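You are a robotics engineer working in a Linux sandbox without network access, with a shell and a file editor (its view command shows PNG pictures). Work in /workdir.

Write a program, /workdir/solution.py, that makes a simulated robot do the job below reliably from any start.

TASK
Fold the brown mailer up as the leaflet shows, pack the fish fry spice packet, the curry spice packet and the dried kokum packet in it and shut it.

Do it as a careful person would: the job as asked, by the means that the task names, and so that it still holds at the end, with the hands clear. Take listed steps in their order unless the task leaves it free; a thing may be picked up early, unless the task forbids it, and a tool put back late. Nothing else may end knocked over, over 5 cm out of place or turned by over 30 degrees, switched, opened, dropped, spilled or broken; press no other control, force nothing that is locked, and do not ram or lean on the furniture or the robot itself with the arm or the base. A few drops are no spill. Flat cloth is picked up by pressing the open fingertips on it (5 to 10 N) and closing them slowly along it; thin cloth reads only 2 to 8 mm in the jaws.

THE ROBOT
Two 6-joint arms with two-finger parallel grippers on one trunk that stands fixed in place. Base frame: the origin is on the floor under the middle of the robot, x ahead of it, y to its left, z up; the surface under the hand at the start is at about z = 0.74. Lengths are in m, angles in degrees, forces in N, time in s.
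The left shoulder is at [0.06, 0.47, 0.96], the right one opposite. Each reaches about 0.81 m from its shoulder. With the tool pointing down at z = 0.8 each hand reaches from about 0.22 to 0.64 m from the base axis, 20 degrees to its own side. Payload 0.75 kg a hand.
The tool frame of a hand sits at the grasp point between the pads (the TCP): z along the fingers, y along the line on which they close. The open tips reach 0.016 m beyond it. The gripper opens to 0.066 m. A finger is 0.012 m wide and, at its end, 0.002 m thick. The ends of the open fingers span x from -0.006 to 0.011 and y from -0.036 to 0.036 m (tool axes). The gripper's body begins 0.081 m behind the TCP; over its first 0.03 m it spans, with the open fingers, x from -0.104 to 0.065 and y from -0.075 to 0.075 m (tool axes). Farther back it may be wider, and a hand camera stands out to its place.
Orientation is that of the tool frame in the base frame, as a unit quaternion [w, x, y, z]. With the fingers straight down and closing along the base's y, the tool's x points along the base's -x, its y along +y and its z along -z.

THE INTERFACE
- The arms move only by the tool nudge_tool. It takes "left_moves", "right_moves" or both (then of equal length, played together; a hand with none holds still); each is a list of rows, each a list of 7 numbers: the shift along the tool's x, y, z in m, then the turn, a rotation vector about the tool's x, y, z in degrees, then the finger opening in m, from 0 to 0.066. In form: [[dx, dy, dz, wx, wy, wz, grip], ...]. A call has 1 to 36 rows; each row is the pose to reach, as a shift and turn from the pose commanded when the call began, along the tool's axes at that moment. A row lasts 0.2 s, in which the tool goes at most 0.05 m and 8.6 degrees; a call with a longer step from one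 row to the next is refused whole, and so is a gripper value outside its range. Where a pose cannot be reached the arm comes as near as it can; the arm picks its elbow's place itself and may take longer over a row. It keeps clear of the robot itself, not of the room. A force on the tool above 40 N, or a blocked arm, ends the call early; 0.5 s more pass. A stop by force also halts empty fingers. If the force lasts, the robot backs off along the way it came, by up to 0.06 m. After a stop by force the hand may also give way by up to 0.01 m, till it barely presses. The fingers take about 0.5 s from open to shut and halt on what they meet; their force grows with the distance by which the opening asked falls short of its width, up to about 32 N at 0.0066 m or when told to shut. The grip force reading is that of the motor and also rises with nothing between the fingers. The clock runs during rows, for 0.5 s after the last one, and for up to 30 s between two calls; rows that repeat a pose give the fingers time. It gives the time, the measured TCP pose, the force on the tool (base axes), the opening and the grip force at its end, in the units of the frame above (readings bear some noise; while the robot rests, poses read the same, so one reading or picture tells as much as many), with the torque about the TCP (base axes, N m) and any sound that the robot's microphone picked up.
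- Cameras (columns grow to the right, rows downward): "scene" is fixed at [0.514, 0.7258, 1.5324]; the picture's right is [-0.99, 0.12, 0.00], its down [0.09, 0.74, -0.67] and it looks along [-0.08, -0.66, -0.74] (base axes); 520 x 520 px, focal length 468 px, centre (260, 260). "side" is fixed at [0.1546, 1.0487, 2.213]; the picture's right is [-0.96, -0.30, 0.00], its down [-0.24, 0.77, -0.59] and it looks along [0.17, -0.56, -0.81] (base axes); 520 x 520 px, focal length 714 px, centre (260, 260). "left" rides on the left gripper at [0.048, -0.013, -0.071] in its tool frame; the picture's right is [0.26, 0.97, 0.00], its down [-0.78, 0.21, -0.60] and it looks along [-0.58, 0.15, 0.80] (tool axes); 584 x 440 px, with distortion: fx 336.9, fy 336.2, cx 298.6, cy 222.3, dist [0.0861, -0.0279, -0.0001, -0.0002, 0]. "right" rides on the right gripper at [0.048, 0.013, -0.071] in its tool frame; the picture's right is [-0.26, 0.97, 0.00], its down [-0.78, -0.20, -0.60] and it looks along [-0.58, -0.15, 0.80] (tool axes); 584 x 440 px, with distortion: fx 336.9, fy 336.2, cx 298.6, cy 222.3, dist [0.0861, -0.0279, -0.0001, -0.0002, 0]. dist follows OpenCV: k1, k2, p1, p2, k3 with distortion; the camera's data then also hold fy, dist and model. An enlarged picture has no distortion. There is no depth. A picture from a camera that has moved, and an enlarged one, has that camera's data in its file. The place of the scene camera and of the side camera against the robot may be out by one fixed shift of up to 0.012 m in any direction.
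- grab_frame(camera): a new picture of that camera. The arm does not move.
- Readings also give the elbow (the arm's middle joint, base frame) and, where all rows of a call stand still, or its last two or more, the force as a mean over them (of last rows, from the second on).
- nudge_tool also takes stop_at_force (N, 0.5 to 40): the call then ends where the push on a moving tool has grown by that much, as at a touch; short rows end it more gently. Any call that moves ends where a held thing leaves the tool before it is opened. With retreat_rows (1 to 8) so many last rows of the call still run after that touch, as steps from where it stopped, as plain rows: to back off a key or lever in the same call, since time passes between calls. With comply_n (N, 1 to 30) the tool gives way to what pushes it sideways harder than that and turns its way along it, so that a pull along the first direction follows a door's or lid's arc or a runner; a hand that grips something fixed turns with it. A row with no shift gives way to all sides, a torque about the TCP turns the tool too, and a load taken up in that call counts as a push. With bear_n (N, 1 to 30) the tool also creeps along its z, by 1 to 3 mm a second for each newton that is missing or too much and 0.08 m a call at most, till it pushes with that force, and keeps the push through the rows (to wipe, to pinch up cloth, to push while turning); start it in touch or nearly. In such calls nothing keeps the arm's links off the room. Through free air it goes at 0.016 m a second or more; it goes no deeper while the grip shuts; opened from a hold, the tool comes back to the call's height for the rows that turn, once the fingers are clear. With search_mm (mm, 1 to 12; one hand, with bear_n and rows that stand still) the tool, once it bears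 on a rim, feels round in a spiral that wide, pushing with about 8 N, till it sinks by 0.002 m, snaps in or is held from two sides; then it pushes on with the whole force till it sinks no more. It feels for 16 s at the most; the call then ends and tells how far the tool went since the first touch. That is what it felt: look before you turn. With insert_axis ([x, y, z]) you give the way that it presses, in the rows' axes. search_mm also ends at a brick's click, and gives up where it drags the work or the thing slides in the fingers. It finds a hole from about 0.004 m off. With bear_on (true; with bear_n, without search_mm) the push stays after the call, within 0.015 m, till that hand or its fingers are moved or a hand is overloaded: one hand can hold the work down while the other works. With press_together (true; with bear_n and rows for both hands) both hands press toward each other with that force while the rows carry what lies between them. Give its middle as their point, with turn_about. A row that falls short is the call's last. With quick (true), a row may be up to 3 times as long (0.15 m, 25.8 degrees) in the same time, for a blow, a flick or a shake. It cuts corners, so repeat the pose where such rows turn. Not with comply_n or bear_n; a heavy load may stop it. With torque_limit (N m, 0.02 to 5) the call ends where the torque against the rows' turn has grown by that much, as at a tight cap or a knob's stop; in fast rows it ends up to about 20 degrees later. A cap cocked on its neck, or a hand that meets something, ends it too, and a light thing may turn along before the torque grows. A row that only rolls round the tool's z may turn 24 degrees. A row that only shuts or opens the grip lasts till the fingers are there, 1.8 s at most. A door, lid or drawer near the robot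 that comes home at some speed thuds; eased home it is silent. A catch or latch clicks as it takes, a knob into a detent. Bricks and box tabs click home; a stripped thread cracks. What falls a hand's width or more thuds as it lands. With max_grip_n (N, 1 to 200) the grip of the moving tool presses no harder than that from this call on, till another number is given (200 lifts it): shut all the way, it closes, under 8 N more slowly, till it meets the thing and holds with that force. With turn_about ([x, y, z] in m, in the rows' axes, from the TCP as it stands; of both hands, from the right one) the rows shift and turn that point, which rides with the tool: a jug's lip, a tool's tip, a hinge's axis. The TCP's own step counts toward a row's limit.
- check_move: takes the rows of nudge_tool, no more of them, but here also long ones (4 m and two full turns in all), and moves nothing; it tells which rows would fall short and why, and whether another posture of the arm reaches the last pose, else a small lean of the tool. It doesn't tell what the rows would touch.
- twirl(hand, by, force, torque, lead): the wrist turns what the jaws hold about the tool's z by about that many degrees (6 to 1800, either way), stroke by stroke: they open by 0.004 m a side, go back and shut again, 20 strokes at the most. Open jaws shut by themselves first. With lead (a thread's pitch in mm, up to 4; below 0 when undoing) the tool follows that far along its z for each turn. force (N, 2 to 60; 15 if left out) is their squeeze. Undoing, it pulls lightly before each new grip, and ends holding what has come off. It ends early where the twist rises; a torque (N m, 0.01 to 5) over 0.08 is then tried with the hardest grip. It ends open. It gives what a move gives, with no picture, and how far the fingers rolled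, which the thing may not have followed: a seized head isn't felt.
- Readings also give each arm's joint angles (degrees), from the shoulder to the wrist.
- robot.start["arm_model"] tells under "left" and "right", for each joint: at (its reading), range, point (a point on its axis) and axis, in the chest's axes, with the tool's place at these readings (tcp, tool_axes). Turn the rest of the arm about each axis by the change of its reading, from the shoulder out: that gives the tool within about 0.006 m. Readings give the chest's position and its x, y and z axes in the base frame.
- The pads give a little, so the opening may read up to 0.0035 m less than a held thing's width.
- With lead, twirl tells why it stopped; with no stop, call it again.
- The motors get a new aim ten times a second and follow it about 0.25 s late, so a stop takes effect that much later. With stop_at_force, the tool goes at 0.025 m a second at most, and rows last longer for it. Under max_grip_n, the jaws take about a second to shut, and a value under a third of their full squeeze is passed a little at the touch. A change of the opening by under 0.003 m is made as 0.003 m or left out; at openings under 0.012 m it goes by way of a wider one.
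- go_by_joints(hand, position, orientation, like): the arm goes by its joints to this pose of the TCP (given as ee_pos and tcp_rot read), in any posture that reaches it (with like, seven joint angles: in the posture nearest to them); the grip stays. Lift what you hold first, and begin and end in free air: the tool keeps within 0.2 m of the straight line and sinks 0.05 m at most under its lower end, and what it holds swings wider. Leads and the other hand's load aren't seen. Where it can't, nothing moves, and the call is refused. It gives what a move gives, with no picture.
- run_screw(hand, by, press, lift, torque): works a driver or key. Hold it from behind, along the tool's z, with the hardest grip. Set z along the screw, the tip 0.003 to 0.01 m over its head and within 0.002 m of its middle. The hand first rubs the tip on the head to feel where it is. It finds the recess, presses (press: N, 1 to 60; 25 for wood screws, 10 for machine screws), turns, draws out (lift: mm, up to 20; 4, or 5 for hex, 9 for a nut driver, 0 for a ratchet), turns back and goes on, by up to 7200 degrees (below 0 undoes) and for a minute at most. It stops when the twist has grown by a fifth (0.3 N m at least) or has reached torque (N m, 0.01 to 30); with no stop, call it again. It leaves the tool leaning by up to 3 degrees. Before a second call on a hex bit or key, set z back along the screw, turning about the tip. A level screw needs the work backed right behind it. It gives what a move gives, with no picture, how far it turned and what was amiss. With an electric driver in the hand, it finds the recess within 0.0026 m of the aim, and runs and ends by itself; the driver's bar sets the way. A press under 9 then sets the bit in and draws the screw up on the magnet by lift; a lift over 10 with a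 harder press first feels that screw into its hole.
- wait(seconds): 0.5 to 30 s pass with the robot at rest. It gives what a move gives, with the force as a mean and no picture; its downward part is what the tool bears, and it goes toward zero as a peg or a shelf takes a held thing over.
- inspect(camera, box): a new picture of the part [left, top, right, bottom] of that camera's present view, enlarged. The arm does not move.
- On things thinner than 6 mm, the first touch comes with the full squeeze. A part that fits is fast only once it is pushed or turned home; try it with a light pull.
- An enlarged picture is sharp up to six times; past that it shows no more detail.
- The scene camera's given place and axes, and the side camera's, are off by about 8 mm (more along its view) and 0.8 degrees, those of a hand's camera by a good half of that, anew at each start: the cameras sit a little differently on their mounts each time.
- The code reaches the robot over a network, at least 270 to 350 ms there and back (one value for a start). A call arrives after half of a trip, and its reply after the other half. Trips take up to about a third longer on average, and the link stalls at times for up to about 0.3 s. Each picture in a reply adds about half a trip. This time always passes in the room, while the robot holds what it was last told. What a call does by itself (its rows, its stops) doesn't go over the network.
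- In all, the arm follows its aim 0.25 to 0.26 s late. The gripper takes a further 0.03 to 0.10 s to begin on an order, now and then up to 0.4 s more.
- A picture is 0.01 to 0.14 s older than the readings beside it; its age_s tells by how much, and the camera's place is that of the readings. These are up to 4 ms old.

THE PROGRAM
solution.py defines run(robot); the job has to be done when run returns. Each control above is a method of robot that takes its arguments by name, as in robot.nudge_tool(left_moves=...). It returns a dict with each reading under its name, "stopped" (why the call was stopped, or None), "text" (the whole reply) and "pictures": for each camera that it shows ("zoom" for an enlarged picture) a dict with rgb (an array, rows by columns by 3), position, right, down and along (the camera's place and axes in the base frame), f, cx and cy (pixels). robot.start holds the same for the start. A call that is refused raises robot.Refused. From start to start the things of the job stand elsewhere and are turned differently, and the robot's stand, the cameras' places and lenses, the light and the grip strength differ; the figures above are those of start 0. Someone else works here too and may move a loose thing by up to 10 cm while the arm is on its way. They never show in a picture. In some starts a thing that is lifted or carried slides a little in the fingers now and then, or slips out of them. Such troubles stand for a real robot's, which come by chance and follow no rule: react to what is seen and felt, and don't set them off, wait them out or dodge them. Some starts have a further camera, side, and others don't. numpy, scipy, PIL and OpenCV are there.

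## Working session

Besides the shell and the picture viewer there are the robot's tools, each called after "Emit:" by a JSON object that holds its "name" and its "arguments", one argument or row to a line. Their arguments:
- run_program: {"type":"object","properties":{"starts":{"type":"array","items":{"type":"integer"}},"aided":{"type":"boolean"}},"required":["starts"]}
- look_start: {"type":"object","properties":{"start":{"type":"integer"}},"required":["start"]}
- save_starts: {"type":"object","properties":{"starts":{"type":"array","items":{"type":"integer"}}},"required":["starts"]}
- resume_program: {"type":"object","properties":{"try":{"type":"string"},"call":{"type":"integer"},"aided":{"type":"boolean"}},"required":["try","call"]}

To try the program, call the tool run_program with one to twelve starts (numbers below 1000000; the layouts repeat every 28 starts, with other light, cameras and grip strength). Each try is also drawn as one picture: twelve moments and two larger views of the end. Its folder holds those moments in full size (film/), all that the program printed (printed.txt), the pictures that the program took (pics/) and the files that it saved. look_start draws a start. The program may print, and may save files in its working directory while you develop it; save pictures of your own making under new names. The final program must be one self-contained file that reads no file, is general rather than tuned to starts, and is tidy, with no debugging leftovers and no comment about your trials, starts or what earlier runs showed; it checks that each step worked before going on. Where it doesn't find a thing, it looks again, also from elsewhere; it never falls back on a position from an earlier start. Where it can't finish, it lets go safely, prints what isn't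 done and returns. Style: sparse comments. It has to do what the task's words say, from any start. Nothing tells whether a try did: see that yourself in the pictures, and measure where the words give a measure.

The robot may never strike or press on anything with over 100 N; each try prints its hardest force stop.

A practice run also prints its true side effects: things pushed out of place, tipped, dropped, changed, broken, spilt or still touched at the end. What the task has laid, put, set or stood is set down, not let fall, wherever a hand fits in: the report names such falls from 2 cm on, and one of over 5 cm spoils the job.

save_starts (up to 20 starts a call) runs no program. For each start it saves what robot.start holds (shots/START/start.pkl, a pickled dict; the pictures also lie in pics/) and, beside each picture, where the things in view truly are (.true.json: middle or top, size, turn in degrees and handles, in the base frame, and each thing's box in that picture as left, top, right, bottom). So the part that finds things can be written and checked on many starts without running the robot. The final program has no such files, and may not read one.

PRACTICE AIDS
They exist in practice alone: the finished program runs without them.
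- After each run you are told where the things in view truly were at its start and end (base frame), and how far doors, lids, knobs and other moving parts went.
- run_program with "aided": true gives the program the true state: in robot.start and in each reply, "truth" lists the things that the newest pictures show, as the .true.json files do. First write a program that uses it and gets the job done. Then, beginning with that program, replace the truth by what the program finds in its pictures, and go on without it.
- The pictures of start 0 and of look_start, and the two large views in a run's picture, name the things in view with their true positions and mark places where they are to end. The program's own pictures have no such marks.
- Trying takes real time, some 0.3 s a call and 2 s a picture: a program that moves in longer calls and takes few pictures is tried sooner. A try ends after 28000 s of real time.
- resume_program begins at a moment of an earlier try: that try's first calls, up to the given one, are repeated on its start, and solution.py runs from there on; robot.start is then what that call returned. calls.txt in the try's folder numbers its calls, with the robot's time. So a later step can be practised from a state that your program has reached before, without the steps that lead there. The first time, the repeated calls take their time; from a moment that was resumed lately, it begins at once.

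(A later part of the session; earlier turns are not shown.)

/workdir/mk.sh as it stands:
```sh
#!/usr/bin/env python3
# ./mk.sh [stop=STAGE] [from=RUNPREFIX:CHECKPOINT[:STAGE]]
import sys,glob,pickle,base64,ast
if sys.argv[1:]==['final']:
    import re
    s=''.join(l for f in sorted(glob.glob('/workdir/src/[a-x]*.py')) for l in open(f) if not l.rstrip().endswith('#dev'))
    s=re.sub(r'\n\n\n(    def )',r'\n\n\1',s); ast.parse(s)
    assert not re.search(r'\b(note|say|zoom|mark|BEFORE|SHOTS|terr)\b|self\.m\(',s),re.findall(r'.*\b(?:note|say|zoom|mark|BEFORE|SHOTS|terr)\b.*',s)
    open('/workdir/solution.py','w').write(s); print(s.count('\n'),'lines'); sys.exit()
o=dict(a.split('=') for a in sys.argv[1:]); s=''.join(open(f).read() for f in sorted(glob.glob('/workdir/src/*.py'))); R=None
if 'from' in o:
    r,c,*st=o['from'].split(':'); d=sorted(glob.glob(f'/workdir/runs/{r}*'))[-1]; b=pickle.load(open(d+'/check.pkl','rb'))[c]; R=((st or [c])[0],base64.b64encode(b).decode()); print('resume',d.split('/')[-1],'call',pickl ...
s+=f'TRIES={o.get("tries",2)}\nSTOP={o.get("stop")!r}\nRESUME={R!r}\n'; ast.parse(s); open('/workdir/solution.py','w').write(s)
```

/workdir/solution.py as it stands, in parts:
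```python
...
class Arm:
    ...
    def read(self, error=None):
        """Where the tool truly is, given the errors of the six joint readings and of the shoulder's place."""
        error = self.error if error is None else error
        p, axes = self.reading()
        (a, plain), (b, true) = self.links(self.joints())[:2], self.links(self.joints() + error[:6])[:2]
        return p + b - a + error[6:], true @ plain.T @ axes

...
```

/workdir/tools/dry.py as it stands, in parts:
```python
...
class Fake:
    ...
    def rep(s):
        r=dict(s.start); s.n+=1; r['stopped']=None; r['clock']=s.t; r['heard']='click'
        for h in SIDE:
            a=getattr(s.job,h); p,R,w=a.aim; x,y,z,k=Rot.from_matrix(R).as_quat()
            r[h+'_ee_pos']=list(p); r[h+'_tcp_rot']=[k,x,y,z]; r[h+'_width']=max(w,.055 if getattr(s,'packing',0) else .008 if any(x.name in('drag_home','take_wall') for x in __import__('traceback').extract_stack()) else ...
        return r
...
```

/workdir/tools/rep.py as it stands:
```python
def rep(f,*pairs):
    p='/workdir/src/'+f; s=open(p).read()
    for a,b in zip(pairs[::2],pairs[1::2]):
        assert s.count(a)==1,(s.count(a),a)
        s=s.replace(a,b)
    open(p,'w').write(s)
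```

```bash
cd /workdir && sed -n 1,480p src/m_steps.py
```

```text
# ---------------------------------------------------------------- the job

class Job:
    """Points and leans are given in the mailer's frame for the left hand, and are mirrored for the right."""

    WORK = np.array([0.385, 0.235, -4])
    HOME = np.array([0.33, 0.11, 2])
    LID_VIEW = (-0.02, 0.005, 0.065), -60, 65, 0.31
    FLOOR_VIEW = (0, 0, 0.03), -80, 35, 0.27
    SIDE_VIEW = (0, 0.2, 0.03), -60, 30, 0.3

    def __init__(self, robot):
        self.rig = Rig(robot)
        self.left, self.right = self.rig.left, self.rig.right
        self.scene = Scene(self.rig)
        self.spots, self.packed, self.folded = {}, [], set()
        self.doubts, self.source, self.held = {}, None, np.zeros(3)

    def place(self, point, pose=None):
        x, y, yaw = self.scene.pose if pose is None else pose
        return np.array([x, y, TABLE]) + rot_z(yaw) @ point

    def local(self, point):
        return rot_z(-self.scene.pose[2]) @ (point - self.place((0, 0, 0)))

    def towards(self, arm, vector):
        return rot_z(self.scene.pose[2]) @ (np.array(vector, float) * [1, arm.side, 1])

    def at(self, arm, point, lean, grip=0.0, finger=0):
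        """Pose with one fingertip, or the middle between both, at a point."""
        mirror = np.diag([1, arm.side, 1])
        axes = rot_z(self.scene.pose[2]) @ mirror @ (tool(*lean) if np.ndim(lean) == 1 else lean) @ mirror
        return self.place(mirror @ point) - axes @ (TIP + [0, arm.side * finger * grip / 2, 0]), axes, grip

    def view(self, arm, point, heading, slant, distance):
        spot = self.place(np.array(point) * [1, arm.side, 1])
        return arm.viewing(spot, self.scene.pose[2] + arm.side * heading, slant, distance)

    def look(self, arm, *view, still=False, **guesses):
        """Look at the mailer from a view or from where the hand is, and failing that from farther away."""
        if view:
            arm.travel(self.view(arm, *view))
        if not still:
            self.scene.loosen()
        if self.scene.look(arm, **guesses):
            return
        for heading in (-60, -30, -85):
            arm.travel(self.view(arm, (0.03, 0.03, 0.04), heading, 40, 0.42))
            self.scene.loosen()
            if self.scene.look(arm, **{**guesses, 'shift': 0.2, 'turn': 60}):
                return
        raise Trouble('the mailer is not to be seen')

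    def press(self, poses, force):
        """Bring hands down on what lies at their poses and keep them pressing: {arm: pose}."""
        poses = {arm: (p + UP * lowest(axes), axes, grip) for arm, (p, axes, grip) in poses.items()}
        self.rig.go({arm: [(p + UP * 0.008, *rest)] for arm, (p, *rest) in poses.items()})
        self.rig.go({arm: [pose] for arm, pose in poses.items()}, push=-UP * force, step=0.004)
        for _ in range(3):
            gaps = {arm: np.clip(arm.aim[0][2] - arm.read()[0][2], -0.004, 0.006) for arm in poses}
            if max(map(abs, gaps.values())) < 0.002:
                return
            self.rig.go({arm: [arm.shifted(UP * (z - gap)) for z in (0.002, 0)] for arm, gap in gaps.items()},
                        push=-UP * force)

    def hold(self, arm, point, lean, *view, force=18, **guesses):
        """Press on a point of the mailer with one hand, and see with the other that it is there."""
        for _ in range(3):
            p, axes, grip = self.at(arm, point, lean)
            far = np.linalg.norm(p - arm.aim[0]) > 0.045
            if arm.push.any():
                self.leave(arm, height=0.05 if far else 0.01)
            if far:
                arm.travel((p + UP * 0.09, axes, grip))
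            self.press({arm: (p, axes, grip)}, force)
            self.look(self.right if arm is self.left else self.left, *view, **guesses)
            note('hold off', ((arm.read()[0] - self.at(arm, point, lean)[0]) @ rot_z(self.scene.pose[2]) * 1e3).round())  #dev
            off = arm.read()[0] - self.at(arm, point, lean)[0]
            if np.linalg.norm(off[:2]) < 0.013 and off[2] > -0.014:
                return
        raise Trouble('the mailer cannot be held down')

    def park(self, arm):
        return np.array([0.3, 0.3 * arm.side + 0.08, 0.98]), tool(-45 * arm.side), OPEN

    def leave(self, *arms, height=0.1):
        self.rig.go({arm: [(arm.read()[0] + UP * z, *arm.aim[1:]) for z in (0, 0.004, height)] for arm in arms})

    def step_aside(self):
        if self.right.push.any():
            self.leave(self.right, height=0.002)
            self.right.go(self.right.shifted(self.towards(self.right, (0, 0.09, 0.06))))

    def slide(self, goal, left_pins):
        """Pin flat parts of the mailer with both hands and move it to goal (x, y, yaw)."""
        start = self.scene.pose
        steps = np.linspace(start, start + 1.1 * (goal - start), 5)
        paths = {}
        for arm, pins in ((self.left, left_pins), (self.right, ((0, -0.215), (0, -0.14), (0.088, -0.12), (0, -0.07)))):
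            for pin in pins:
                path = [arm.pointing(self.place([*pin, 2 * HALF], step)) for step in steps]
                if all(clear_of_stand(p, axes) and arm.solve(p, axes) is not None
                       and np.linalg.norm((p - arm.shoulder)[:2]) > 0.295 for p, axes, _ in path):
                    paths[arm] = path
                    break
            else:
                raise Trouble('the mailer is out of reach')
        self.step_aside()
        self.rig.travel({arm: (path[0][0] + UP * 0.09, *path[0][1:]) for arm, path in paths.items()})
        self.press({arm: path[0] for arm, path in paths.items()}, 9)
        moves = {arm: (arm.sent, []) for arm in paths}
        heights = {arm: arm.read()[0][2] - path[0][0][2] - lowest(path[0][1]) for arm, path in paths.items()}
        for i in range(5):
            for arm, path in paths.items():
                p, axes, grip = path[i]
                way = (path[max(i, 1)][0] - path[max(i, 1) - 1][0]) * [1, 1, 0]
                height = heights[arm] + lowest(axes)
                moves[arm][1].extend(arm.rows([(p + UP * height, axes, grip)], step=0.007,
                                              push=9 * (0.4 * way / (np.linalg.norm(way) + 0.002) - UP), dwell=0.2))
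            count = max(len(rows) for _, rows in moves.values())
            for _, rows in moves.values():
                rows.extend(rows[-1:] * (count - len(rows)))
        self.rig.play(moves, bear_n=7)
        self.leave(*paths)
        self.left.unsure = self.right.unsure = True
        self.scene.expect_pose(goal, 0.005 + 0.15 * np.linalg.norm((goal - start)[:2]), 2 + 0.15 * abs(goal - start)[2])

    def near(self, goal, slack=1):
        """Whether the mailer is near goal; away from the right arm it may be off by less."""
        off = (self.scene.pose - goal) / [0.012, 0.01, 4]
        return max(*np.abs(off), off @ [0.7, 1.3, 0]) < slack

    def bring(self, goal, slack=1, pins=((0, 0.225), (0.012, 0.22), (-0.012, 0.03), (0.005, 0.01))):
        """Slide the mailer, with its side flaps still flat, until it is near goal."""
        for _ in range(4):
            if self.near(goal, slack):
                return
            self.slide(goal, pins)
            self.look(self.left, (0.05, 0.04, 0.03), -55, 45, 0.32)
            slack = 1.2
        if not self.near(goal, 2):
            raise Trouble('the mailer does not slide into place')

    def pry(self, edge, length, angle):
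        """Slide an open left fingertip along the table against a flat flap's edge and lift that by friction."""
        arm, way = self.left, self.towards(self.left, (0, -1, 0))
        p, axes, _ = self.at(arm, (*edge, 0), (-90, 7, -90), OPEN, 1)
        goal = self.place((*edge, 0))

        def pose(ahead, height):
            return p + way * ahead + UP * height, axes, OPEN

        arm.travel(pose(-0.011, 0.07))
        arm.go(pose(-0.011, 0.02), pose(-0.009, 0.008), step=0.015)
        arm.go(pose(-0.007, 0), push=-UP * 4, step=0.003)
        floor = min(0.001, (arm.tip(1) - goal)[2])
        L = []; rec = lambda: L.append('%.1f/%.1f' % tuple((arm.tip(1) - goal) @ np.column_stack([way, UP]) * 1e3)); rec()  #dev
        arm.go(pose(0, floor), push=way * 8 - UP * 3.5, step=0.002, dwell=0.2)
        rec()  #dev
        ahead, start, rows = np.clip((arm.tip(1) - goal) @ way, 0, 0.004), arm.sent, []
        for a in np.radians(np.r_[0, 4, 9:angle:8, angle]):
            rows += arm.rows([pose(ahead + length * (1 - np.cos(a)), floor + length * np.sin(a))],
                             push=7 * (way * np.cos(a) - UP * np.sin(a)))
        self.rig.play({arm: (start, rows)})
        rec(); self.mark('pried ' + ' '.join(L))  #dev
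        arm.go(arm.shifted(-way * 0.004 + UP * 0.002), arm.shifted(-way * 0.025 + UP * 0.02))

    def lift_flap(self, creases, edge, length, angle, least, heading=-45, tries=2):
        """Pry a flap on the left up, and tell whether its creases are seen to stay bent by the least angle."""
        guesses = np.array([0, 2.5, 1.7]) * least / len(creases)
        for tried in range(tries):
            self.pry(edge, length, angle + 3 * tried)
            self.look(self.left, (*edge, 0), heading - 30 * (tried % 2), 33, 0.23, **dict.fromkeys(creases, guesses))
            if sum(self.scene.angles[name] for name in creases) > least:
                return True
        return False

    def find(self):
        self.scene.expect_pose((0.35, 0.18, 0), 0.1, 30)
        self.right.jump(self.park(self.right))
        self.left.jump(self.view(self.left, (0.04, 0, 0), -35, 25, 0.42))
        self.look(self.left, shift=0.2, turn=60)
        self.look(self.left, (0.05, 0, 0), -80, 50, 0.3, still=True)
        self.look(self.left, (0.08, 0.03, 0), 0, 40, 0.26, still=True)
        self.left.travel(self.view(self.left, (0.05, 0, 0), -60, 45, 0.4))
        yaw = self.scene.pose[2]
        self.look(self.right, (0.03, 0.05, 0), yaw - 90, 55, 0.3, still=True)
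        self.look(self.right, (0.03, 0.08, 0), yaw - 35, 45, 0.27, still=True)

    def by_flap(self, name, point, skew, roll=-90, **angles):
        """Pose of the left hand that pinches a flap on the left, for these crease angles."""
        axes, shift = frames(angles)[name]
        return self.at(self.left, axes @ [*point, 0] + shift, axes @ tool(skew - 90, 90, roll))

    def by_wing(self, *stations):
        return [self.by_flap('lwing', (0.18, 0.12), -max(0, back + lid - 30) / 2, back=back, lid=lid, lwing=wing)
                for back, lid, wing in stations]

    def lead(self, there, dwell, back, rise=0.0):
        """Pinch a flap on the left at the first pose, lead it there slowly, pause, and let it go on the way back."""
        arm, (p, axes, _) = self.left, there[0]
        away = self.towards(arm, (0, 0.045, rise))
        arm.travel((p + away + UP * 0.04, axes, 0.036))
        arm.go((p + away, axes, 0.036), (p, axes, 0.036), step=0.015)
        arm.go((p, axes, 0.0), dwell=0.4)
        self.mark('pinched %.1f' % (arm.width() * 1e3))  #dev
        if 0.001 < arm.width() < 0.006:
            arm.go(*there[1:], step=0.006, dwell=dwell)
            self.mark('farthest w %.1f' % (arm.width() * 1e3))  #dev
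            arm.go(*back, step=0.02)
        arm.go(arm.shifted(grip=0.036))
        arm.go(arm.shifted(self.towards(arm, (0, 0.07, 0.03))))

    def raise_back(self):
        """Lift the back wall by the lid's left wing, far enough for the lid to clear what stands behind it."""
        self.bring(np.array([np.clip(self.scene.pose[0] - 0.02, 0.295, 0.34), 0.24, 0]), 1,
                   [(0.175, 0.12), (0.09, 0.12), (0, 0.14), (0.015, 0.02)])
        self.left.travel(self.view(self.left, (0.08, 0.05, 0), -50, 35, 0.32))
        if self.scene.angles['lwing'] < 18:
            self.hold(self.right, (0.09, 0.12, 0.003), (-58, 42, 0))
            self.lift_flap(['lwing'], (0.182, 0.1555), 0.0631, 54, 15)
        self.hold(self.right, (max(-0.01, 0.305 - self.scene.pose[0]), 0.05, 0.003), (-50, 42, 0))
        stations = [(self.scene.angles['back'], 0, 45), (22, 7, 40), (45, 7, 30), (70, 3, 20), (100, -10, 10)]
        self.lead(self.by_wing(*stations), 2, self.by_wing((70, -5, 15), (50, -3, 20)), 0.012)
        self.leave(self.right)
        self.scene.expect(8, lid=-3, lwing=10)
        self.look(self.left, (0.06, 0.03, 0.04), -60, 50, 0.32, back=(0, 25, 45))

    def set_back(self):
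        """Bend the back wall well past upright, so that it stays up.

        The lid is bent back meanwhile; a second time less so, for its wings may jam on the ears.
        """
        self.bring(self.WORK + [0.012, 0, -2])
        self.hold(self.right, (-0.036, 0.055, 0.003), (-54, 48, 0))
        back, lid = self.scene.angles['back'], self.scene.angles['lid']
        if back < 55:
            there = [(back, lid, 22), (75, -5, 15), (92, -12, 10), (112, -30, 5), (132, -48, 0), (158, -68, -10),
                     (168, -74, -12)]
        else:
            there = [(back, lid, 5), (112, -30, 5), (132, -40, 0), (150, -49, -8), (164, -58, -12)]
        self.lead(self.by_wing(*there), 6, self.by_wing((135, -58, -10), (110, -48, -10), (84, -35, -5)))
        self.leave(self.right, height=0.04)
        self.scene.expect(10, lwing=0, rwing=-5, lbe=-15, rbe=-15)
        self.look(self.left, (0.04, 0.03, 0.05), -60, 55, 0.32, back=(42, 65, 80), lid=(-3, -20, -30))

    def back_wall(self):
        self.doubts = dict(back=(0, 25, 45, 65, 80), lid=(0, 0, -3, -20, -30))
        bends = 0
        for _ in range(8):
            back, free = self.scene.angles['back'], bends < 3 and self.scene.angles['front'] < 11
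            if self.folded or back > (76 if free else 66):
                return
            if back < 22:
                self.raise_back()
            else:
                self.set_back()
                bends += 1
        raise Trouble('the back wall does not stay up')

    def pushing(self, arm, angles, name, edge, depth, lean, grip, finger, aside=0):
        """Pose in which a finger's flank bears on a panel's free edge, or its tip on the panel's outer face."""
        axes, shift = frames(angles)[name]
        heading, tilt = lean
        flank = tool(heading, tilt + (5 if finger > 0 else -20))[:, 2]
        way = flank if flank @ axes[:, 2] < 0 else axes @ rot_z(heading)[:, 0]
        tip = axes @ [*edge, -HALF] + shift + depth * way - 0.003 * (finger < 0) * tool(heading, tilt + 90)[:, 2]
        return self.at(arm, tip, rot(np.radians(aside) * rot_z(heading)[:, 0]) @ tool(heading, tilt, -90), grip, finger)

    def lift_front(self):
        """Lift the front wall by its left ear, far enough for a finger to get under it."""
        def by_ear(*stations):
            return [self.by_flap('lfe', (-0.092, 0.123), 0.6 * front, front=front, lfe=ear) for front, ear in stations]

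        self.hold(self.right, (0.018, 0.068, 0.003), (-76, 46, 0), (-0.06, 0.1, 0), -60, 40, 0.26)
        if self.scene.angles['lfe'] < 20:
            self.lift_flap(['lfe'], (-0.085, 0.148), 0.048, 66, 15, -85)
        self.lead(by_ear((self.scene.angles['front'], 50), (25, 50), (50, 45), (68, 35)), 1,
                  by_ear((45, 30), (32, 28)), 0.012)
        self.scene.expect(8, lfe=25)
        self.look(self.left, (-0.06, 0.03, 0.02), -85, 45, 0.26, front=(0, 22))

    def sweep_front(self):
        """Push the front wall well past upright, so that it stays up."""
        arm = self.left
        self.hold(self.right, (0.024, 0.089, 0.003), (-76, 45, 0))
        angles = np.r_[self.scene.angles['front']:140:12, 146]
        path = [self.pushing(arm, {'front': a}, 'front', (-0.125, -0.026),
                             np.interp(a, (4, 15, 50, 100, 146), (0, 0.013, 0.013, 0.026, 0.018)),
                             (0, np.interp(a, (50, 135), (6, 28))), np.interp(a, (70, 120), (OPEN, 0.03)), 1)
                for a in angles]
        path = [(p, axes @ rot_z(180), grip) for p, axes, grip in path]
        clear = self.towards(arm, (-0.008, 0, 0))
        arm.travel((path[0][0] + clear + UP * 0.06, *path[0][1:]))
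        arm.go((path[0][0] + clear, *path[0][1:]), step=0.02)
        self.right.go(self.right.aim, push=self.towards(arm, (-4, 0, -18)))
        arm.go(*path, step=0.003, dwell=5)
        self.mark('front held')  #dev
        self.right.go(self.right.aim, push=-UP * 18)
        back = path[max(0, np.searchsorted(angles, 66) - 1):][::-1]
        arm.go(*back, (back[-1][0] + clear + UP * 0.07, *back[-1][1:]), step=0.02)
        self.scene.expect(15, lfe=5, rfe=-5)
        self.look(arm, (-0.02, 0.03, 0.04), -100, 45, 0.3, front=(15, 40, 60, 80))

    def front_wall(self):
        self.doubts = dict(front=(0, 20, 50, 78))
        sweeps = 0
        for _ in range(7):
            if self.folded:
                break
            self.bring(self.WORK, 2)
            if self.scene.angles['front'] > (70 if sweeps < 2 else 58):
                break
            if self.scene.angles['front'] < 11:
                self.lift_front()
            else:
                self.sweep_front()
                sweeps += 1
        else:
            raise Trouble('the front wall does not stay up')
        self.step_aside()
        zoom(self)  #dev

    def hold_front(self):
        """Keep the front wall upright and the mailer down with the right hand."""
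        arm, lean = self.right, (-90, 45, 0)
        self.look(self.left, (0, 0.07, 0.03), -80, 50, 0.27)
        p, axes, grip = self.at(arm, on(self.scene.angles, 'front', -0.107, 0.065), lean, 0.05)
        arm.travel((p - 0.05 * axes[:, 2], axes, grip))
        arm.go((p, axes, grip))
        pose = self.at(arm, (-0.0515, 0.065, 0.056), lean)
        arm.go(pose, step=0.004, dwell=0.6)
        self.mark('front pinched %.1f' % (arm.width() * 1e3))  #dev
        if not 0.001 < arm.width() < 0.006:
            raise Trouble('the front wall is not in the grip')
        arm.go(pose, push=-UP * 10)
        self.scene.expect(3, front=88)
        self.scene.expect_pose()
        self.look(self.left)

    def fold_in(self, arm, crease, axes, finger, radii, force, gap):
        """Push a side flap round its crease with one finger and pinch it flat; tell whether both layers were felt.

        Until the pinch, the other finger stays a gap behind the panel that the flap folds on to.
        """
        def pose(inside, outside, grip, finger):
            return self.at(arm, crease + axes @ [inside, outside, 0], axes @ tool(-90, 50, 0), grip, finger)

        def station(angle, radius, behind):
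            c, s = np.cos(np.radians(angle)), np.sin(np.radians(angle))
            inside = radius * s - 0.004 * c
            return pose(finger * inside, radius * c + 0.004 * s, np.clip(inside + behind, 0, OPEN), finger)

        angles = (-45, -10, 20, 45, 70, 90, 110, 135)
        path = [station(a, np.interp(a, (45, 110), radii), gap) for a in angles[:-1]]
        path.append(station(angles[-1], radii[1] - 0.005, gap - 0.006))
        out = self.towards(arm, (0, 0.05, 0.02))
        arm.travel((path[0][0] + out, *path[0][1:]))
        first, rows = arm.sent, []
        for a, stop in zip(angles, path):
            way = self.towards(arm, axes @ rot_z(-finger * a) @ [finger, 0, 0])
            rows += arm.rows([stop], way * np.interp(a, (-10, 45, 90, 135), (0, force, force, 0)), step=0.012)
        self.rig.play({arm: (first, rows)})
        arm.go(pose(finger * 0.0015, -0.016, 0.0, 0), step=0.006, dwell=1)
        self.mark('flap pinched %.1f' % (arm.width() * 1e3))  #dev
        double = 0.0028 < arm.width() < 0.008
        arm.go(*path[:4:-1], (path[5][0] + out, *path[5][1:]), step=0.012)
        self.mark('flap free')  #dev
        return double

    def fold_ear(self, arm, name, *view):
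        end, self.doubts = 1 if name[1] == 'b' else -1, {name: (-10, 40, 90)}
        for tried in range(3):
            felt = self.fold_in(arm, np.array([end * 0.0515, 0.1, 0.014]), np.eye(3), -end, (0.036, 0.03), 2.2, 0.014)
            self.look(arm, *view, **({name: (94,)} if felt else self.doubts))
            if felt or tried == 2 and self.scene.angles[name] > 86:
                return self.folded.add(name)
        raise Trouble(f'an ear on the {arm.name} does not fold in')

    def left_ears(self):
        for name in ('lfe', 'lbe'):
            if name not in self.folded:
                self.fold_ear(self.left, name, (0, 0.09, 0.03), -80, 40, 0.25)

    def rolling(self, arm, *stations):
        """Poses that lead an inner wall through stations (outer wall, knee, tilt, opening, depth)."""
        return [self.pushing(arm, {'lout': out, 'ltop': knee / 4, 'lin': knee * 3 / 4}, 'lin', (-0.018, 0.2555), depth,
                             (-90, tilt), grip, -1, 6) for out, knee, tilt, grip, depth in stations]

    def under(self, arm, y, z):
        return self.at(arm, (-0.018, y, z), tool(-90, 42, -90))

    def astride(self, arm, y, z, grip=0.0, finger=0):
        return self.at(arm, (-0.018, y, z), rot_y(-6) @ tool(-90, 0, -90), grip, finger)

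    def roll_over(self, arm, *lead_in):
        """Roll a side wall over its ears, ending with the fingers astride it.

        The finger bears near the knee at first and slides out from there, so that both of the knee's creases bend.
        """
        outer, top, inner = (self.scene.angles[arm.name[0] + name] for name in ('out', 'top', 'in'))
        if outer > 35 and top + inner > 55:
            path = [self.at(arm, on({'lout': out}, 'lout', -0.018, 0.166, -0.005),
                            rot_y(-6) @ tool(-90, min(45, 90 - out), -90), OPEN, 1) for out in (38, 50, 70, 88)]
            path.insert(0, (path[0][0] + self.towards(arm, (0, 0.05, 0.05)), *path[0][1:]))
        else:
            path = [*lead_in, *self.rolling(
                arm, (45, 28, 42, 0, 0.045), (60, 35, 42, 0, 0.045), (75, 45, 35, 0, 0.045), (88, 50, 25, 0.02, 0.05),
                (90, 65, 15, 0.05, 0.05), (90, 82, 5, OPEN, 0.036), (90, 100, 0, OPEN, 0.026))]
        path += self.rolling(arm, (90, 120, 0, 0.056, 0.024), (90, 140, 0, 0.044, 0.024), (90, 160, 0, 0.028, 0.024))
        arm.travel(path[0])
        arm.go(*path[1:], step=0.012)
        self.mark('rolled')  #dev

    def fork(self, arm, upper, lower, height):
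        """Pose with one fingertip on a side wall's top and the other against its inner wall."""
        across = np.array([0.042, upper - lower, 0.022])
        width = np.linalg.norm(across)
        y = across / width
        z = rot(y * np.radians(25)) @ np.cross(y, [0, -1, 0])
        z /= np.linalg.norm(z)
        return self.at(arm, (0.034, upper, height), np.column_stack([np.cross(y, z), y, z]), width, 1)

    def drag_home(self, arm):
        """Pinch a rolled wall low down, then push its inner wall outward and drag it down with one fingertip."""
        arm.go(self.astride(arm, 0.1, 0.03, 0.04), self.astride(arm, 0.1, 0.013, 0.04), step=0.008)
        arm.go(self.astride(arm, 0.1, 0.014), dwell=0.6)
        self.m(arm, 'pinched')  #dev
        if not 0.006 < arm.width() < 0.013:
            raise Trouble(f'the {arm.name} side wall is not rolled over')
        offset = np.clip((arm.read()[0] - arm.aim[0]) @ self.towards(arm, (0, 1, 0)), -0.003, 0.007)
        arm.go(self.astride(arm, 0.0955 + offset, 0.02, 0.02, -1), step=0.003)
        arm.go(self.astride(arm, 0.099 + offset, 0.02, 0.02, -1), push=self.towards(arm, (0, 3, 0)), step=0.001)
        self.m(arm, 'pushed')  #dev
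        arm.go(self.astride(arm, 0.099 + offset, 0.012, 0.02, -1), push=self.towards(arm, (0, 3, -4)), step=0.001)
        self.m(arm, 'dragged')  #dev
        arm.go(self.astride(arm, 0.09 + offset, 0.014, 0.02, -1), self.astride(arm, 0.09, 0.03, 0.02, -1),
               self.astride(arm, 0.09, 0.06, 0.05, -1), step=0.012)
        return offset

    def press_home(self, arm, offset):
        """Press a rolled wall's top down while the other finger holds its inner wall closed."""
        def push(outward, down):
            return self.towards(arm, (0, outward, -down))

        hover = self.fork(arm, 0.103 + offset, 0.091 + offset, 0.089)
        arm.go(hover, push=push(3.5, 0), step=0.012)
        self.m(arm, 'hover')  #dev
        arm.go(self.fork(arm, 0.103 + offset, 0.091 + offset, 0.081), push=push(4, 4), step=0.002)
        self.m(arm, 'landed')  #dev
        for lower in (0.0925 + offset, 0.0955 + offset):
            arm.go(self.fork(arm, 0.1 + offset, lower, 0.08), push=push(4, 5), step=0.001, turn=2)
            self.m(arm, 'closed')  #dev
            arm.go(self.fork(arm, 0.1 + offset, lower, 0.075), push=push(7, 24), step=0.0008, dwell=0.4)
            self.m(arm, 'pressed')  #dev
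            if self.rig.clicks or arm.tip(1)[2] < TABLE + 0.07:
                break
        arm.go(hover, step=0.004)
        arm.go(self.astride(arm, 0.09, 0.06, 0.05, -1), step=0.012)

    def m(self, arm, t):  #dev
        R = rot_z(-self.scene.pose[2]); o = self.place([0, 0, 0])  #dev
        self.mark('%s up %s low %s F %s click %d' % (t, (R @ (arm.tip(1) - o) * 1e3).round(1), (R @ (arm.tip(-1) - o) * 1e3).round(1), arm.force().round(), self.rig.clicks))  #dev

    def latch(self, arm):
        """Work a rolled wall's tab into its slot, until it clicks."""
        for _ in range(3):
            self.press_home(arm, self.drag_home(arm))
            if self.rig.clicks:
                angles = {'out': 89.7, 'top': 90, 'in': 89.5, 'fe': 89.5, 'be': 89.5}
                self.scene.lock(front=89.7, back=90, **{arm.name[0] + name: angle for name, angle in angles.items()})
                return
        raise Trouble(f'the {arm.name} side wall does not latch')

    def side_states(self, arm):
        """How a side flap may stand when the work on it has broken off."""
        names = [arm.name[0] + name for name in ('out', 'top', 'in')]
        states = np.array([(0, 0, 0), (0, 6, 10), (28, 8, 6), (48, 30, 20), (48, 25, 72), (50, 46, 62), (90, 75, 105)])
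```

```bash
cd /workdir && sed -n 480,943p src/m_steps.py; cat src/n_run.py
```

```text
        states = np.array([(0, 0, 0), (0, 6, 10), (28, 8, 6), (48, 30, 20), (48, 25, 72), (50, 46, 62), (90, 75, 105)])
        unlike = np.abs(states - [self.scene.angles[name] for name in names]).sum(1)
        return dict(zip(names, states[np.argsort(-unlike)].T))

    def straighten_back(self):
        """Draw a sagging back wall forward, or its ear props the side wall up."""
        back, lid, wing = (self.scene.angles[name] for name in ('back', 'lid', 'lwing'))
        self.lead(self.by_wing((back, lid, wing), (96, lid, wing)), 1, self.by_wing((86, lid, wing)))
        self.scene.expect(3, back=83)
        self.look(self.left, (0, 0.16, 0.02), -60, 40, 0.28)

    def left_side(self):
        arm, self.doubts = self.left, self.side_states(self.left)
        self.look(arm, (0, 0.16, 0.02), -60, 40, 0.28, **self.doubts)
        if self.scene.angles['back'] < 81.5:
            self.straighten_back()
        flat = sum(self.scene.angles[name] for name in self.doubts) < 8
        if flat and not self.lift_flap(['ltop', 'lin'], (-0.026, 0.2555), 0.0757, 41, 8, tries=4):
            raise Trouble('the left flap stays flat on the table')
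        self.roll_over(arm, *(self.under(arm, *point) for point in (
            (0.275, 0.07), (0.27, 0.02), (0.262, 0.005), (0.247, 0.005), (0.235, 0.012), (0.222, 0.04))))

    def left_latch(self):
        self.latch(self.left)
        self.left.go(self.left.shifted(UP * 0.04), self.left.shifted(self.towards(self.left, (0, 0.04, 0.06))))
        self.right.go(self.right.shifted(grip=0.03))
        self.right.go(self.right.shifted(-0.09 * self.right.aim[1][:, 2]))

    def take_wall(self):
        """Take the mailer by its finished left wall."""
        arm = self.left
        self.look(arm, (0, 0, 0.03), -70, 35, 0.3)
        arm.travel(self.astride(arm, 0.1, 0.11, 0.036))
        arm.go(self.astride(arm, 0.1, 0.04, 0.036), step=0.015)
        arm.go(self.astride(arm, 0.1, 0.04), dwell=0.4)
        self.mark('wall held %.1f' % (arm.width() * 1e3))  #dev
        if not 0.005 < arm.width() < 0.013:
            raise Trouble('the left wall is not in the grip')
        self.held = arm.read()[0] - arm.aim[0]
        self.carry(self.scene.pose)

    def carry(self, goal, tip=0):
        """Move the mailer by its left wall to goal, and stand it there or tip it on its left edge."""
        arm, start, edge = self.left, self.scene.pose, np.array([0, 0.1045, 0])
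        turn = rot([-np.radians(tip), 0, 0])
        point = edge + turn @ ([-0.018, 0.1, 0.04] - edge) + UP * self.held[2]
        path = []
        for pose in np.linspace(start, goal, 4)[1:]:
            self.scene.expect_pose(pose)
            path.append(self.at(arm, point, turn @ rot_y(-6) @ tool(-90, 0, -90)))
        if tip or np.any(goal != start):
            arm.go(*[(p + UP * 0.002, *rest) for p, *rest in path], step=0.015, turn=3, dwell=0.2)
        if not tip:
            arm.go(path[-1], push=-UP * 8, step=0.002)
        self.mark('carried')  #dev

    def put_home(self):
        """Bring the mailer, by its left wall, to where both hands reach it well."""
        if not self.near(self.HOME, 2):
            self.right.travel(self.park(self.right))
            if not self.left.push.any():
                self.take_wall()
            self.carry(self.HOME)
            self.left.go(self.left.shifted(grip=0.036))
            self.leave(self.left, height=0.07)
            self.look(self.left, (0, -0.04, 0.04), -80, 40, 0.3)

    def raise_right(self):
        """Tip the mailer so that a finger gets under its right flap, and bend that up."""
        arm, self.rig.clicks = self.right, 0
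        self.look(arm, (0, 0.13, 0.02), -80, 55, 0.27)
        self.carry(self.scene.pose, 12)
        arm.travel(self.under(arm, 0.28, 0.08))
        arm.go(*(self.under(arm, *point) for point in ((0.265, 0.024), (0.232, 0.022), (0.228, 0.046))), step=0.012)
        self.mark('under')  #dev
        self.carry(self.scene.pose)
        path = self.rolling(arm, (30, 14, 42, 0, 0.03), (45, 25, 42, 0, 0.03), (60, 45, 42, 0, 0.03))
        arm.go(*path, step=0.012, dwell=0.6)
        self.mark('raised')  #dev
        arm.go(*path[1::-1], self.under(arm, 0.27, 0.08), step=0.02)
        self.scene.expect(8, rtop=2, rin=15)
        self.look(arm, (0, 0.14, 0.04), -40, 50, 0.28, rout=(0, 30))
        if self.scene.angles['rout'] > 10:
            self.folded.add('rout')

    def right_ears(self):
        if 'rout' not in self.folded:
            self.take_wall()
            view = (0, 0.09, 0.03), -70, 55, 0.25
            for name, goal in (('rfe', (0.376, 0.24, -4)), ('rbe', (0.355, 0.237, -7))):
                self.carry(np.array(goal))
                if name not in self.folded:
                    self.look(self.right, *view)
                    self.fold_ear(self.right, name, *view)

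    def right_flap(self):
        self.doubts = self.side_states(self.right)
        for _ in range(3):
            if 'rout' not in self.folded:
                self.raise_right()
        if 'rout' not in self.folded:
            raise Trouble('the right flap stays flat on the table')

    def hold_wall(self, arm, *view, **guesses):
        """Hook a finger over a finished side wall and press on it."""
        ahead = -0.027 if self.scene.angles[arm.name[0] + 'wing'] > 50 else -0.012
        self.hold(arm, (ahead, 0.085, 0.073), (-75, 55, 0), *view, force=12, **guesses)

    def right_side(self):
        self.doubts = self.side_states(self.right)
        self.put_home()
        self.hold_wall(self.left, (0, 0.1, 0.04), -40, 45, 0.28, **self.doubts)
        arm, now = self.right, self.scene.angles
        (p, *rest), = self.rolling(arm, (min(now['rout'], 35), min(now['rtop'] + now['rin'], 20), 42, 0, 0.03))
        self.roll_over(arm, *((p + self.towards(arm, (0, y, z)), *rest) for y, z in ((0.07, 0.07), (0.015, 0), (0, 0))))

    def right_latch(self):
        self.latch(self.right)
        self.left.go(self.left.aim, push=-UP * 17, dwell=0.6)
        self.mark('firm')  #dev
        self.leave(self.left, self.right, height=0.07)
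        zoom(self)  #dev

    def room(self, *poses):
        """How far a hand keeps from the mailer on its way through poses."""
        panel, ends = LINES[:2]
        turns, shifts = (np.array(a)[panel] for a in zip(*frames(self.scene.angles).values()))
        card = (np.einsum('nij,nkj->nki', turns, ends) + shifts[:, None]).reshape(-1, 3)
        card = card @ rot_z(self.scene.pose[2]).T + self.place((0, 0, 0))
        path = [poses[0], *(step for a, b in zip(poses, poses[1:]) for step in between(a, b, 0.02, 10))]
        points = np.array([(card - p) @ axes for p, axes, _ in path])[:, :, None]
        return np.linalg.norm(points - np.clip(points, GRIPPER[:, 0], GRIPPER[:, 1]), axis=-1).min()

    def detour(self, pose):
        """Take the right hand a higher way towards a pose where the straight one passes too near the mailer."""
        path = [self.right.aim, *self.right.route(pose)]
        for rise in (0, 0.03, 0.06, 0.1):
            raised = [(p + UP * rise, axes, pose[2]) for p, axes, _ in path]
            if self.room(*raised) > 0.01:
                break
        if rise:
            note('detour', rise, self.room(*path), self.room(*raised))  #dev
            self.right.go(*raised)

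    def fly(self, pose):
        self.detour(pose)
        self.right.travel(pose)

    def glance(self, sought, point, heading, slant, distance):
        """Look at a part of the table with the right hand, remember the packets there, and give the sought one."""
        for extra in (0, 0.03, 0.06, 0.12):
            pose = self.right.viewing(np.array(point), heading, slant, distance + extra)
            if self.room(pose) > 0.02 and self.right.nearest(*pose[:2]) is not None:
                break
        else:
            return None, 0
        self.fly(pose)
        self.scene.snap(self.right)
        fits = {name: self.scene.packet(name, TABLE + 0.012, name == sought)
                for name in PACKETS if name not in self.packed}
        self.spots.update({name: spot for name, (spot, share) in fits.items()
                           if share > (0.7 if name in self.spots else 0.45)})
        note('glance', extra or '', *['%s %.2f %s%s' % (k[:4], s, '' if x is None else terr(k, x), x[4:].round() if x is not None and x[4] else '') for k, (x, s) in fits.items()])  #dev
        return fits[sought]

    def handling(self, spot):
        """Heading, tilt and pose for taking a packet, and point and lean for laying it in; None where none will do.

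        The fingers do not fit down to the mailer's floor, so a low packet is held near one end and set on the other.
        """
        arm, floor, askew = self.right, 2 * HALF + PACKET[2] * len(self.packed), rot(np.radians([*spot[4:], 0]))
        x, y, _ = self.local(spot[:3])
        if -0.13 < x < 0.2 and y > -0.17 or np.linalg.norm(spot[4:]) > 25:
            return None
        options = []
        for heading, end, lean, extra in product((spot[3], spot[3] + 180), (1, -1), range(14, 32, 3),
                                                 (0, 0.008, 0.016, 0.022)):
            height = max(0.038, floor + 0.0065) + extra
            pitch = np.degrees(np.arcsin((height - floor - 0.0065) / 0.078))
            tilt, along = lean - end * pitch, end * (0.028 if pitch > 1 else 0.01)
            axes, target = askew @ tool(heading, tilt), ((0, -along, height), (-90, lean))
            take = spot[:3] + askew @ rot_z(heading) @ [along, 0, -0.001] - axes @ TIP, axes, 0.0
            joints = [arm.solve(p + UP * z, axes)
                      for (p, axes, _), rise in ((take, 0.05), (self.at(arm, *target), 0.1)) for z in (0, rise)]
            off_stand = take[0][0] - 0.11 * axes[0, 2] > 0.255
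            if all(q is not None and q[2] > 28 for q in joints) and axes[2, 2] < -0.743 and off_stand:
                strain = 0.1 * abs(joints[0][5] - joints[2][5]) + 6 * max(0, 24 - joints[1][4])
                options.append((abs(tilt) + lean + 3000 * extra + strain, heading, tilt, take, target))
        for _, heading, tilt, (p, axes, _), target in sorted(options, key=lambda option: option[0]):
            if self.room(*((p + shift, axes, 0) for shift in (-0.05 * axes[:, 2], 0, UP * 0.065))) > 0.012:
                return heading, tilt, (p, axes, 0.0), target
        return None

    def locate(self, name):
        """Find a packet and measure it from close by, with the hand turned as for taking it; None if it isn't seen."""
        for overview in ((0.47, -0.24), (0.36, -0.2), (0.5, -0.4), (0.56, -0.1), (0.33, -0.42), (0.4, 0.05)):
            if name not in self.spots:
                self.glance(name, (*overview, TABLE), 30, 27, 0.42)
            for slant, least in ((27, 0.68), (12, 0.68), (40, 0.68), (27, 0.55)):
                if name not in self.spots:
                    break
                guess = self.spots[name]
                heading, tilt = (self.handling(guess) or (30, 20))[:2]
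                spot, share = self.glance(name, guess[:3], heading, min(tilt + slant, 70), 0.23)
                if share > least and np.linalg.norm(spot[:2] - guess[:2]) < 0.03:
                    if not spot[4:].any() or abs(attitude(spot)[:, 2] @ attitude(guess)[:, 2]) > 0.99:
                        del self.spots[name]
                        return spot
            self.spots.pop(name, None)
        return None

    def pull(self, spot):
        """Drag a packet with a fingertip to the nearest place where it can be taken; one that leans, downhill."""
        arm, ways = self.right, [rot_z(heading)[:, 0] for heading in range(0, 360, 30)]
        flat, axes = np.array([*spot[:2], TABLE + 0.012, spot[3], 0, 0]), attitude(spot)
        for length in (0.012, 0.025, 0.04, 0.06, 0.1):
            good = [way for way in ways if self.handling(flat + np.r_[way * length, 0, 0, 0])]
            if good:
                break
        else:
            raise Trouble('a packet is out of reach')
        way = max(good, key=lambda way: way @ (np.mean(good, 0) + 2 * axes[:, 2] * np.sign(axes[2, 2])))
        pose = arm.pointing(spot[:3] + UP / np.abs(2 * axes[2] / PACKET).max())
        arm.travel(self.view(arm, *self.SIDE_VIEW))
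        self.fly((pose[0] + UP * 0.06, *pose[1:]))
        self.press({arm: pose}, 5)
        arm.go(arm.shifted(way * (length + 0.018)), push=2.5 * way - 5 * UP, step=0.008)
        self.leave(arm)

    def take(self, pose):
        """Grasp a packet and lift it; tell whether it is held."""
        arm, (p, axes, _) = self.right, pose
        self.fly((p - axes[:, 2] * 0.05, axes, OPEN))
        arm.go((p - axes[:, 2] * 0.018, axes, OPEN), step=0.015, dwell=0.2)
        arm.settle()
        arm.go((p, axes, OPEN), step=0.005)
        self.mark('down %s' % ((arm.read()[0] - pose[0]) @ axes * 1e3).round(1))  #dev
        if arm.read()[0][2] < p[2] + 0.005:
            arm.grip(0, 18)
        self.mark('gripped %.1f' % (arm.width() * 1e3))  #dev
        if not self.holding():
            arm.grip(OPEN)
        arm.go(arm.shifted(UP * 0.02), arm.shifted(UP * 0.065), step=0.02)
        return self.holding()

    def holding(self):
        return 0.048 < self.right.width() < 0.061

    def lay(self, point, lean):
        """Carry the held packet in from the right, past the lid, and set it down in the mailer.

        The open fingers are a tight fit between the walls and would lift the mailer, so they close again on the way up.
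        """
        self.look(self.left)
        arm, (p, axes, _) = self.right, self.at(self.right, point, lean)
        above = p + UP * (0.13 - point[2])
        beside = above + self.towards(arm, (-0.01, 0.22, 0)), axes, 0.0
        self.detour(beside)
        arm.go(*arm.route(beside), (above, axes, 0.0), step=0.045, turn=8.4)
        if self.holding():
            arm.go((p + UP * 0.03, axes, 0.0), step=0.02)
            arm.settle()
            arm.go((p, axes, 0.0), step=0.006)
            self.mark('laid %s w %.1f' % (((arm.read()[0] - p) * 1e3).round(1), arm.width() * 1e3))  #dev
        arm.grip(0.061)
        free = p + UP * max(0.006, PACKET[2] * (len(self.packed) + 1) + 0.016 - point[2])
        arm.go((free, axes, 0.061), (free, axes, 0.04), step=0.01, dwell=0.2)
        self.mark('freed %.1f' % (arm.width() * 1e3))  #dev
        arm.go((above, axes, 0.061 if self.holding() else 0.04), step=0.02)

    def inside(self, name):
        """Look into the mailer and tell whether the packet lies there."""
        self.fly(self.view(self.right, *self.FLOOR_VIEW))
        self.look(self.right)
        spot, share = self.scene.packet(name, TABLE + 0.011 + PACKET[2] * len(self.packed))
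        note('inside', name, share, '' if spot is None else terr(name, spot), tpack(name))  #dev
        return share > 0.3 and np.all(np.abs(self.local(spot[:3])) < [0.04, 0.07, 0.065])

    def pack(self):
        """Pack the packets one by one; one that cannot be taken where it lies waits for the others."""
        def watch():
            self.rig.travel({self.left: self.view(self.left, (0, 0.1, 0.03), -80, 50, 0.36),
                             self.right: self.view(self.right, *self.FLOOR_VIEW)})
            self.look(self.right)

        self.doubts, self.spots = {}, {}
        watch()
        if not self.near(self.HOME, 2):
            self.put_home()
            watch()
        waiting, postponed = [name for name in PACKETS if name not in self.packed], set()
        for _ in range(12):
            name = waiting[0]
            self.right.travel(self.view(self.right, *self.SIDE_VIEW))
            spot = self.locate(name)
            plan = None if spot is None else self.handling(spot)
            if plan:
                self.source = plan[2]
                if self.take(plan[2]):
                    self.lay(*plan[3])
                self.source = None
            if self.inside(name):
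                self.packed.append(waiting.pop(0))
                if not waiting:
                    zoom(self)  #dev
                    return
            elif not plan and name not in postponed and len(waiting) > 1:
                postponed.add(name)
                waiting.append(waiting.pop(0))
            elif spot is None:
                raise Trouble(f'the {name} packet is not to be seen')
            elif not plan:
                self.pull(spot)
        raise Trouble(f'the {waiting[0]} packet is not in the mailer')

    def fold_tuck(self):
        """Bend the tuck flap in, and leave the lid upright."""
        def by_tuck(*stations):
            return [self.by_flap('tuck', (0.264, 0.066), 0, 90, back=89, lid=lid, tuck=tuck) for lid, tuck in stations]

        self.doubts = dict(lid=(-30, 3, 25, 50, 90), tuck=(0, 70, 70, 65, 88))
        winged = max(self.scene.angles['lwing'], self.scene.angles['rwing']) > 50
        if self.scene.angles['lid'] > 15:
            self.look(self.left, *self.LID_VIEW, trust=10, **self.doubts)
        elif not winged:
            self.put_home()
        for _ in range(4):
            lid, tuck = self.scene.angles['lid'], self.scene.angles['tuck']
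            if tuck > 55 and (-8 < lid < 15 or lid > 60):
                return
            if not self.right.push.any():
                self.hold_wall(self.right, (0.08, 0.03, 0.13), -45, 65, 0.3)
                lid, tuck = self.scene.angles['lid'], self.scene.angles['tuck']
            if winged:
                self.lead(by_tuck((lid, tuck), (lid / 2, 75), (-2, 80)), 2, by_tuck((3, 70)))
                self.folded -= {'lwing', 'rwing'}
            else:
                self.lead(by_tuck((lid, tuck), (lid + 10, max(tuck, 30)), (-8, max(tuck, 60)), (4, 95), (16, 130)), 3,
                          by_tuck((8, 100), (3, 75)))
                self.scene.expect(8, lwing=-5, rwing=-5)
            self.look(self.left, (0.04, 0.03, 0.12), -55, 70, 0.3, lid=(lid, 3, 3, 3), tuck=(tuck, 45, 90, 72))
        raise Trouble('the tuck flap does not stay bent')

    def fold_wing(self, arm, other):
        """Fold a lid wing in; the other hand bears on the front wall's middle, or the mailer would turn about it."""
        def stand_by():
            if other.push.any():
                self.leave(other, height=0.04)
            other.travel(self.at(other, (-0.065, 0.17, 0.15), lean))

        name, lean = arm.name[0] + 'wing', (-38, 40, 0)
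        if name in self.folded:
            return
        self.doubts = {name: (0, 30, 70)}
        for _ in range(3):
            stand_by()
            self.hold(other, (-0.036, 0, 0.065), lean, (0.04, 0.05, 0.11), -55, 70, 0.28, force=13)
            now = self.scene.angles
            lid = max(now['lid'] + 4, 3)
            crease = on({**now, 'lid': lid}, 'lid', 0.172, 0.0924)
            if self.fold_in(arm, crease, rot_y(90 - now['back'] - lid), -1, (0.052, 0.036), 1.7, 0.025):
                self.folded.add(name)
                self.scene.expect(2, **{name: 94, 'lid': lid - 4})
                return stand_by()
            self.scene.expect(8, lid=lid)
            self.take_stock()
        raise Trouble(f'the {arm.name} wing does not fold in')

    def left_wing(self):
        self.fold_wing(self.left, self.right)

    def right_wing(self):
        self.fold_wing(self.right, self.left)
        self.right.travel(self.park(self.right))
        zoom(self)  #dev

    def ridge(self, lid, tuck, on_lid, on_tuck, gap=0.0):
        """Pose of the left hand with one fingertip on the lid's outer face and the other on the tuck flap's."""
        angles = {'back': 89, 'lid': lid, 'tuck': tuck}
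        a, b = (on(angles, name, 0.224 + x, 0.02, -0.003 - gap) for name, x in (('lid', -on_lid), ('tuck', on_tuck)))
        lean = rot_y(-np.degrees(np.arctan2(a[2] - b[2], a[0] - b[0]))) @ tool(-90, np.interp(lid, (0, 40), (35, 8)), 0)
        return self.at(self.left, a, lean, min(OPEN, np.linalg.norm(a - b)), 1)

    def on_lid(self, lid, turn):
        point = on({'back': 89, 'lid': lid}, 'lid', 0.188, 0.02, -0.004)
        return self.at(self.left, point, rot_y(turn) @ tool(-90, 8, 0), OPEN, 1)

    def lower_lid(self):
        """Bring the lid down with the tuck flap held well in, so that it passes behind the front wall."""
        arm, lid, tuck = self.left, self.scene.angles['lid'], self.scene.angles['tuck']
        p, axes, grip = self.ridge(lid, tuck, 0.02, 0.035, 0.007)
        arm.travel((p - 0.06 * axes[:, 2] + UP * 0.03, axes, grip))
        arm.go((p - 0.03 * axes[:, 2], axes, grip), (p, axes, grip), step=0.015)
        self.mark('astride')  #dev
        stations = (15, tuck, 0.025, 0.036), (28, 95, 0.032, 0.038), (38, 116, 0.036, 0.038)
        arm.go(*(self.ridge(*station) for station in stations), step=0.008, turn=5)
        self.mark('tuck in')  #dev
        for station in ((50, 116, 0.036, 0.038), (66, 111, 0.036, 0.035)):
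            arm.go(self.ridge(*station), push=-UP * 2.5, step=0.005)
            self.mark((station, (arm.read()[0] - arm.aim[0]).round(3)))  #dev

    def shut(self):
        arm, self.doubts = self.left, dict(lid=(3, 25, 50, 75, 90), tuck=(70, 70, 65, 95, 88))
        self.look(arm, (0.02, 0.05, 0.11), -65, 65, 0.28)
        if self.scene.angles['lid'] < 60:
            self.lower_lid()
        else:
            p, axes, grip = self.on_lid(73, -12)
            arm.travel((p + UP * 0.05, axes, grip))
        for station in ((73, -12), (82, 0), (91, 8)):
            arm.go(self.on_lid(*station), push=-UP * 3, step=0.006, turn=4)
            self.mark((station, (arm.read()[0] - arm.aim[0]).round(3)))  #dev
        arm.go(arm.aim, push=-UP * 17, dwell=2)
        self.mark('pressed %d' % self.rig.clicks)  #dev
        self.leave(arm)
        self.mark('left')  #dev
        self.scene.expect(5, lwing=92, rwing=92)
        self.look(arm, *self.LID_VIEW, trust=15, lid=(25, 50, 75, 90), tuck=(72, 60, 95, 90))
        zoom(self)  #dev
        if self.scene.angles['back'] + self.scene.angles['lid'] < 175:
            raise Trouble('the lid does not stay shut')

    def withdraw(self):
        """Put back a packet that is still held, let go of the mailer and take both hands away."""
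        if self.source and self.holding():
            p, axes, _ = self.source
            self.leave(self.right, height=max(0.005, TABLE + 0.15 - self.right.read()[0][2]))
            self.right.go(*self.right.route((p + UP * 0.06, axes, 0.0)), (p, axes, 0.0), step=0.02)
            self.right.grip(OPEN)
        self.source = None
        for arm in sorted((self.left, self.right), key=lambda arm: arm.push.any()):
            p, axes = arm.read()
            grip = min(OPEN, arm.width() + 0.02 * (arm.width() > 0.001))
            arm.go((p, axes, grip), dwell=0.4)
            if p[2] < TABLE + 0.2:
                back = p - 0.04 * axes[:, 2] + UP * 0.01
                arm.go((p + UP * 0.003, axes, grip), (back, axes, grip), (back + UP * 0.06, axes, grip), step=0.02)
        for arm in (self.left, self.right):
            arm.travel(self.park(arm))

    def take_stock(self):
        self.withdraw()
        self.look(self.left, (0.04, 0.03, 0.05), -60, 50, 0.34, **self.doubts)

    def carry_out(self, steps, tries=5):
        """Go through steps; after trouble, let go, see how things stand and go through them again."""
        for tried in range(tries):
            try:
                if tried:
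                    self.take_stock()
                for step in steps:
                    step(self)
                return
            except Trouble:
                if tried == tries - 1:
                    raise

    TASKS = {
        'find the mailer': (find,),
        'fold up the front, back and left walls': (back_wall, front_wall, hold_front, left_ears, left_side, left_latch),
        'fold up the right wall': (right_ears, right_flap, right_side, right_latch),
        'pack the packets': (pack,),
        'shut the lid': (fold_tuck, left_wing, right_wing, shut),
    }


def run(robot):
    job, tasks = Job(robot), list(Job.TASKS)
    try:
        while tasks:
            job.carry_out(Job.TASKS[tasks[0]])
            tasks.pop(0)
    except Exception as trouble:
        print(f'Not done: {"; ".join(tasks)}. Reason: {trouble}.')
    for _ in range(3):
        try:
            return job.withdraw()
        except Trouble as trouble:
            print(f'The hands are not clear yet: {trouble}.')
```

```bash
cd /workdir && cp -r src old/src_094 && python3 - <<'EOF'
exec(open('/workdir/tools/rep.py').read())
rep('m_steps.py', "-1, (0.052, 0.036), 1.7, 0.025)", "-1, (0.045, 0.036), 1.7, 0.025)",
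 "The lid is bent back meanwhile; a second time less so, for its wings may jam on the ears.",
 "The lid is bent back meanwhile; a second time less so, which takes the wall itself farther.")
EOF
./mk.sh final && awk 'length>120{print FILENAME": "FNR": "length}' solution.py; cp solution.py old/final_095_untested.py; ./mk.sh tries=4; time python3 tools/dry.py all 2>&1 | tail -35
```

```text
1731 lines
0 295 calls 660 s  24x LEAN right 3.5 -4.0 [0.35 0.01 0.82] {('front_wall', 1148, 'l', 'hands'): -3, ('right_latch', 1426, 'r', 'hands'): -1}
25 ['detour 0.03 0.00801078022198294 0.0355770924648275', 'detour 0.03 0.008010780221982924 0.035577092464827', 'detour PULL [  0.651  -0.174   0.752 126.      0. ']
real	2m5.013s
user	2m1.225s
sys	0m1.491s
```

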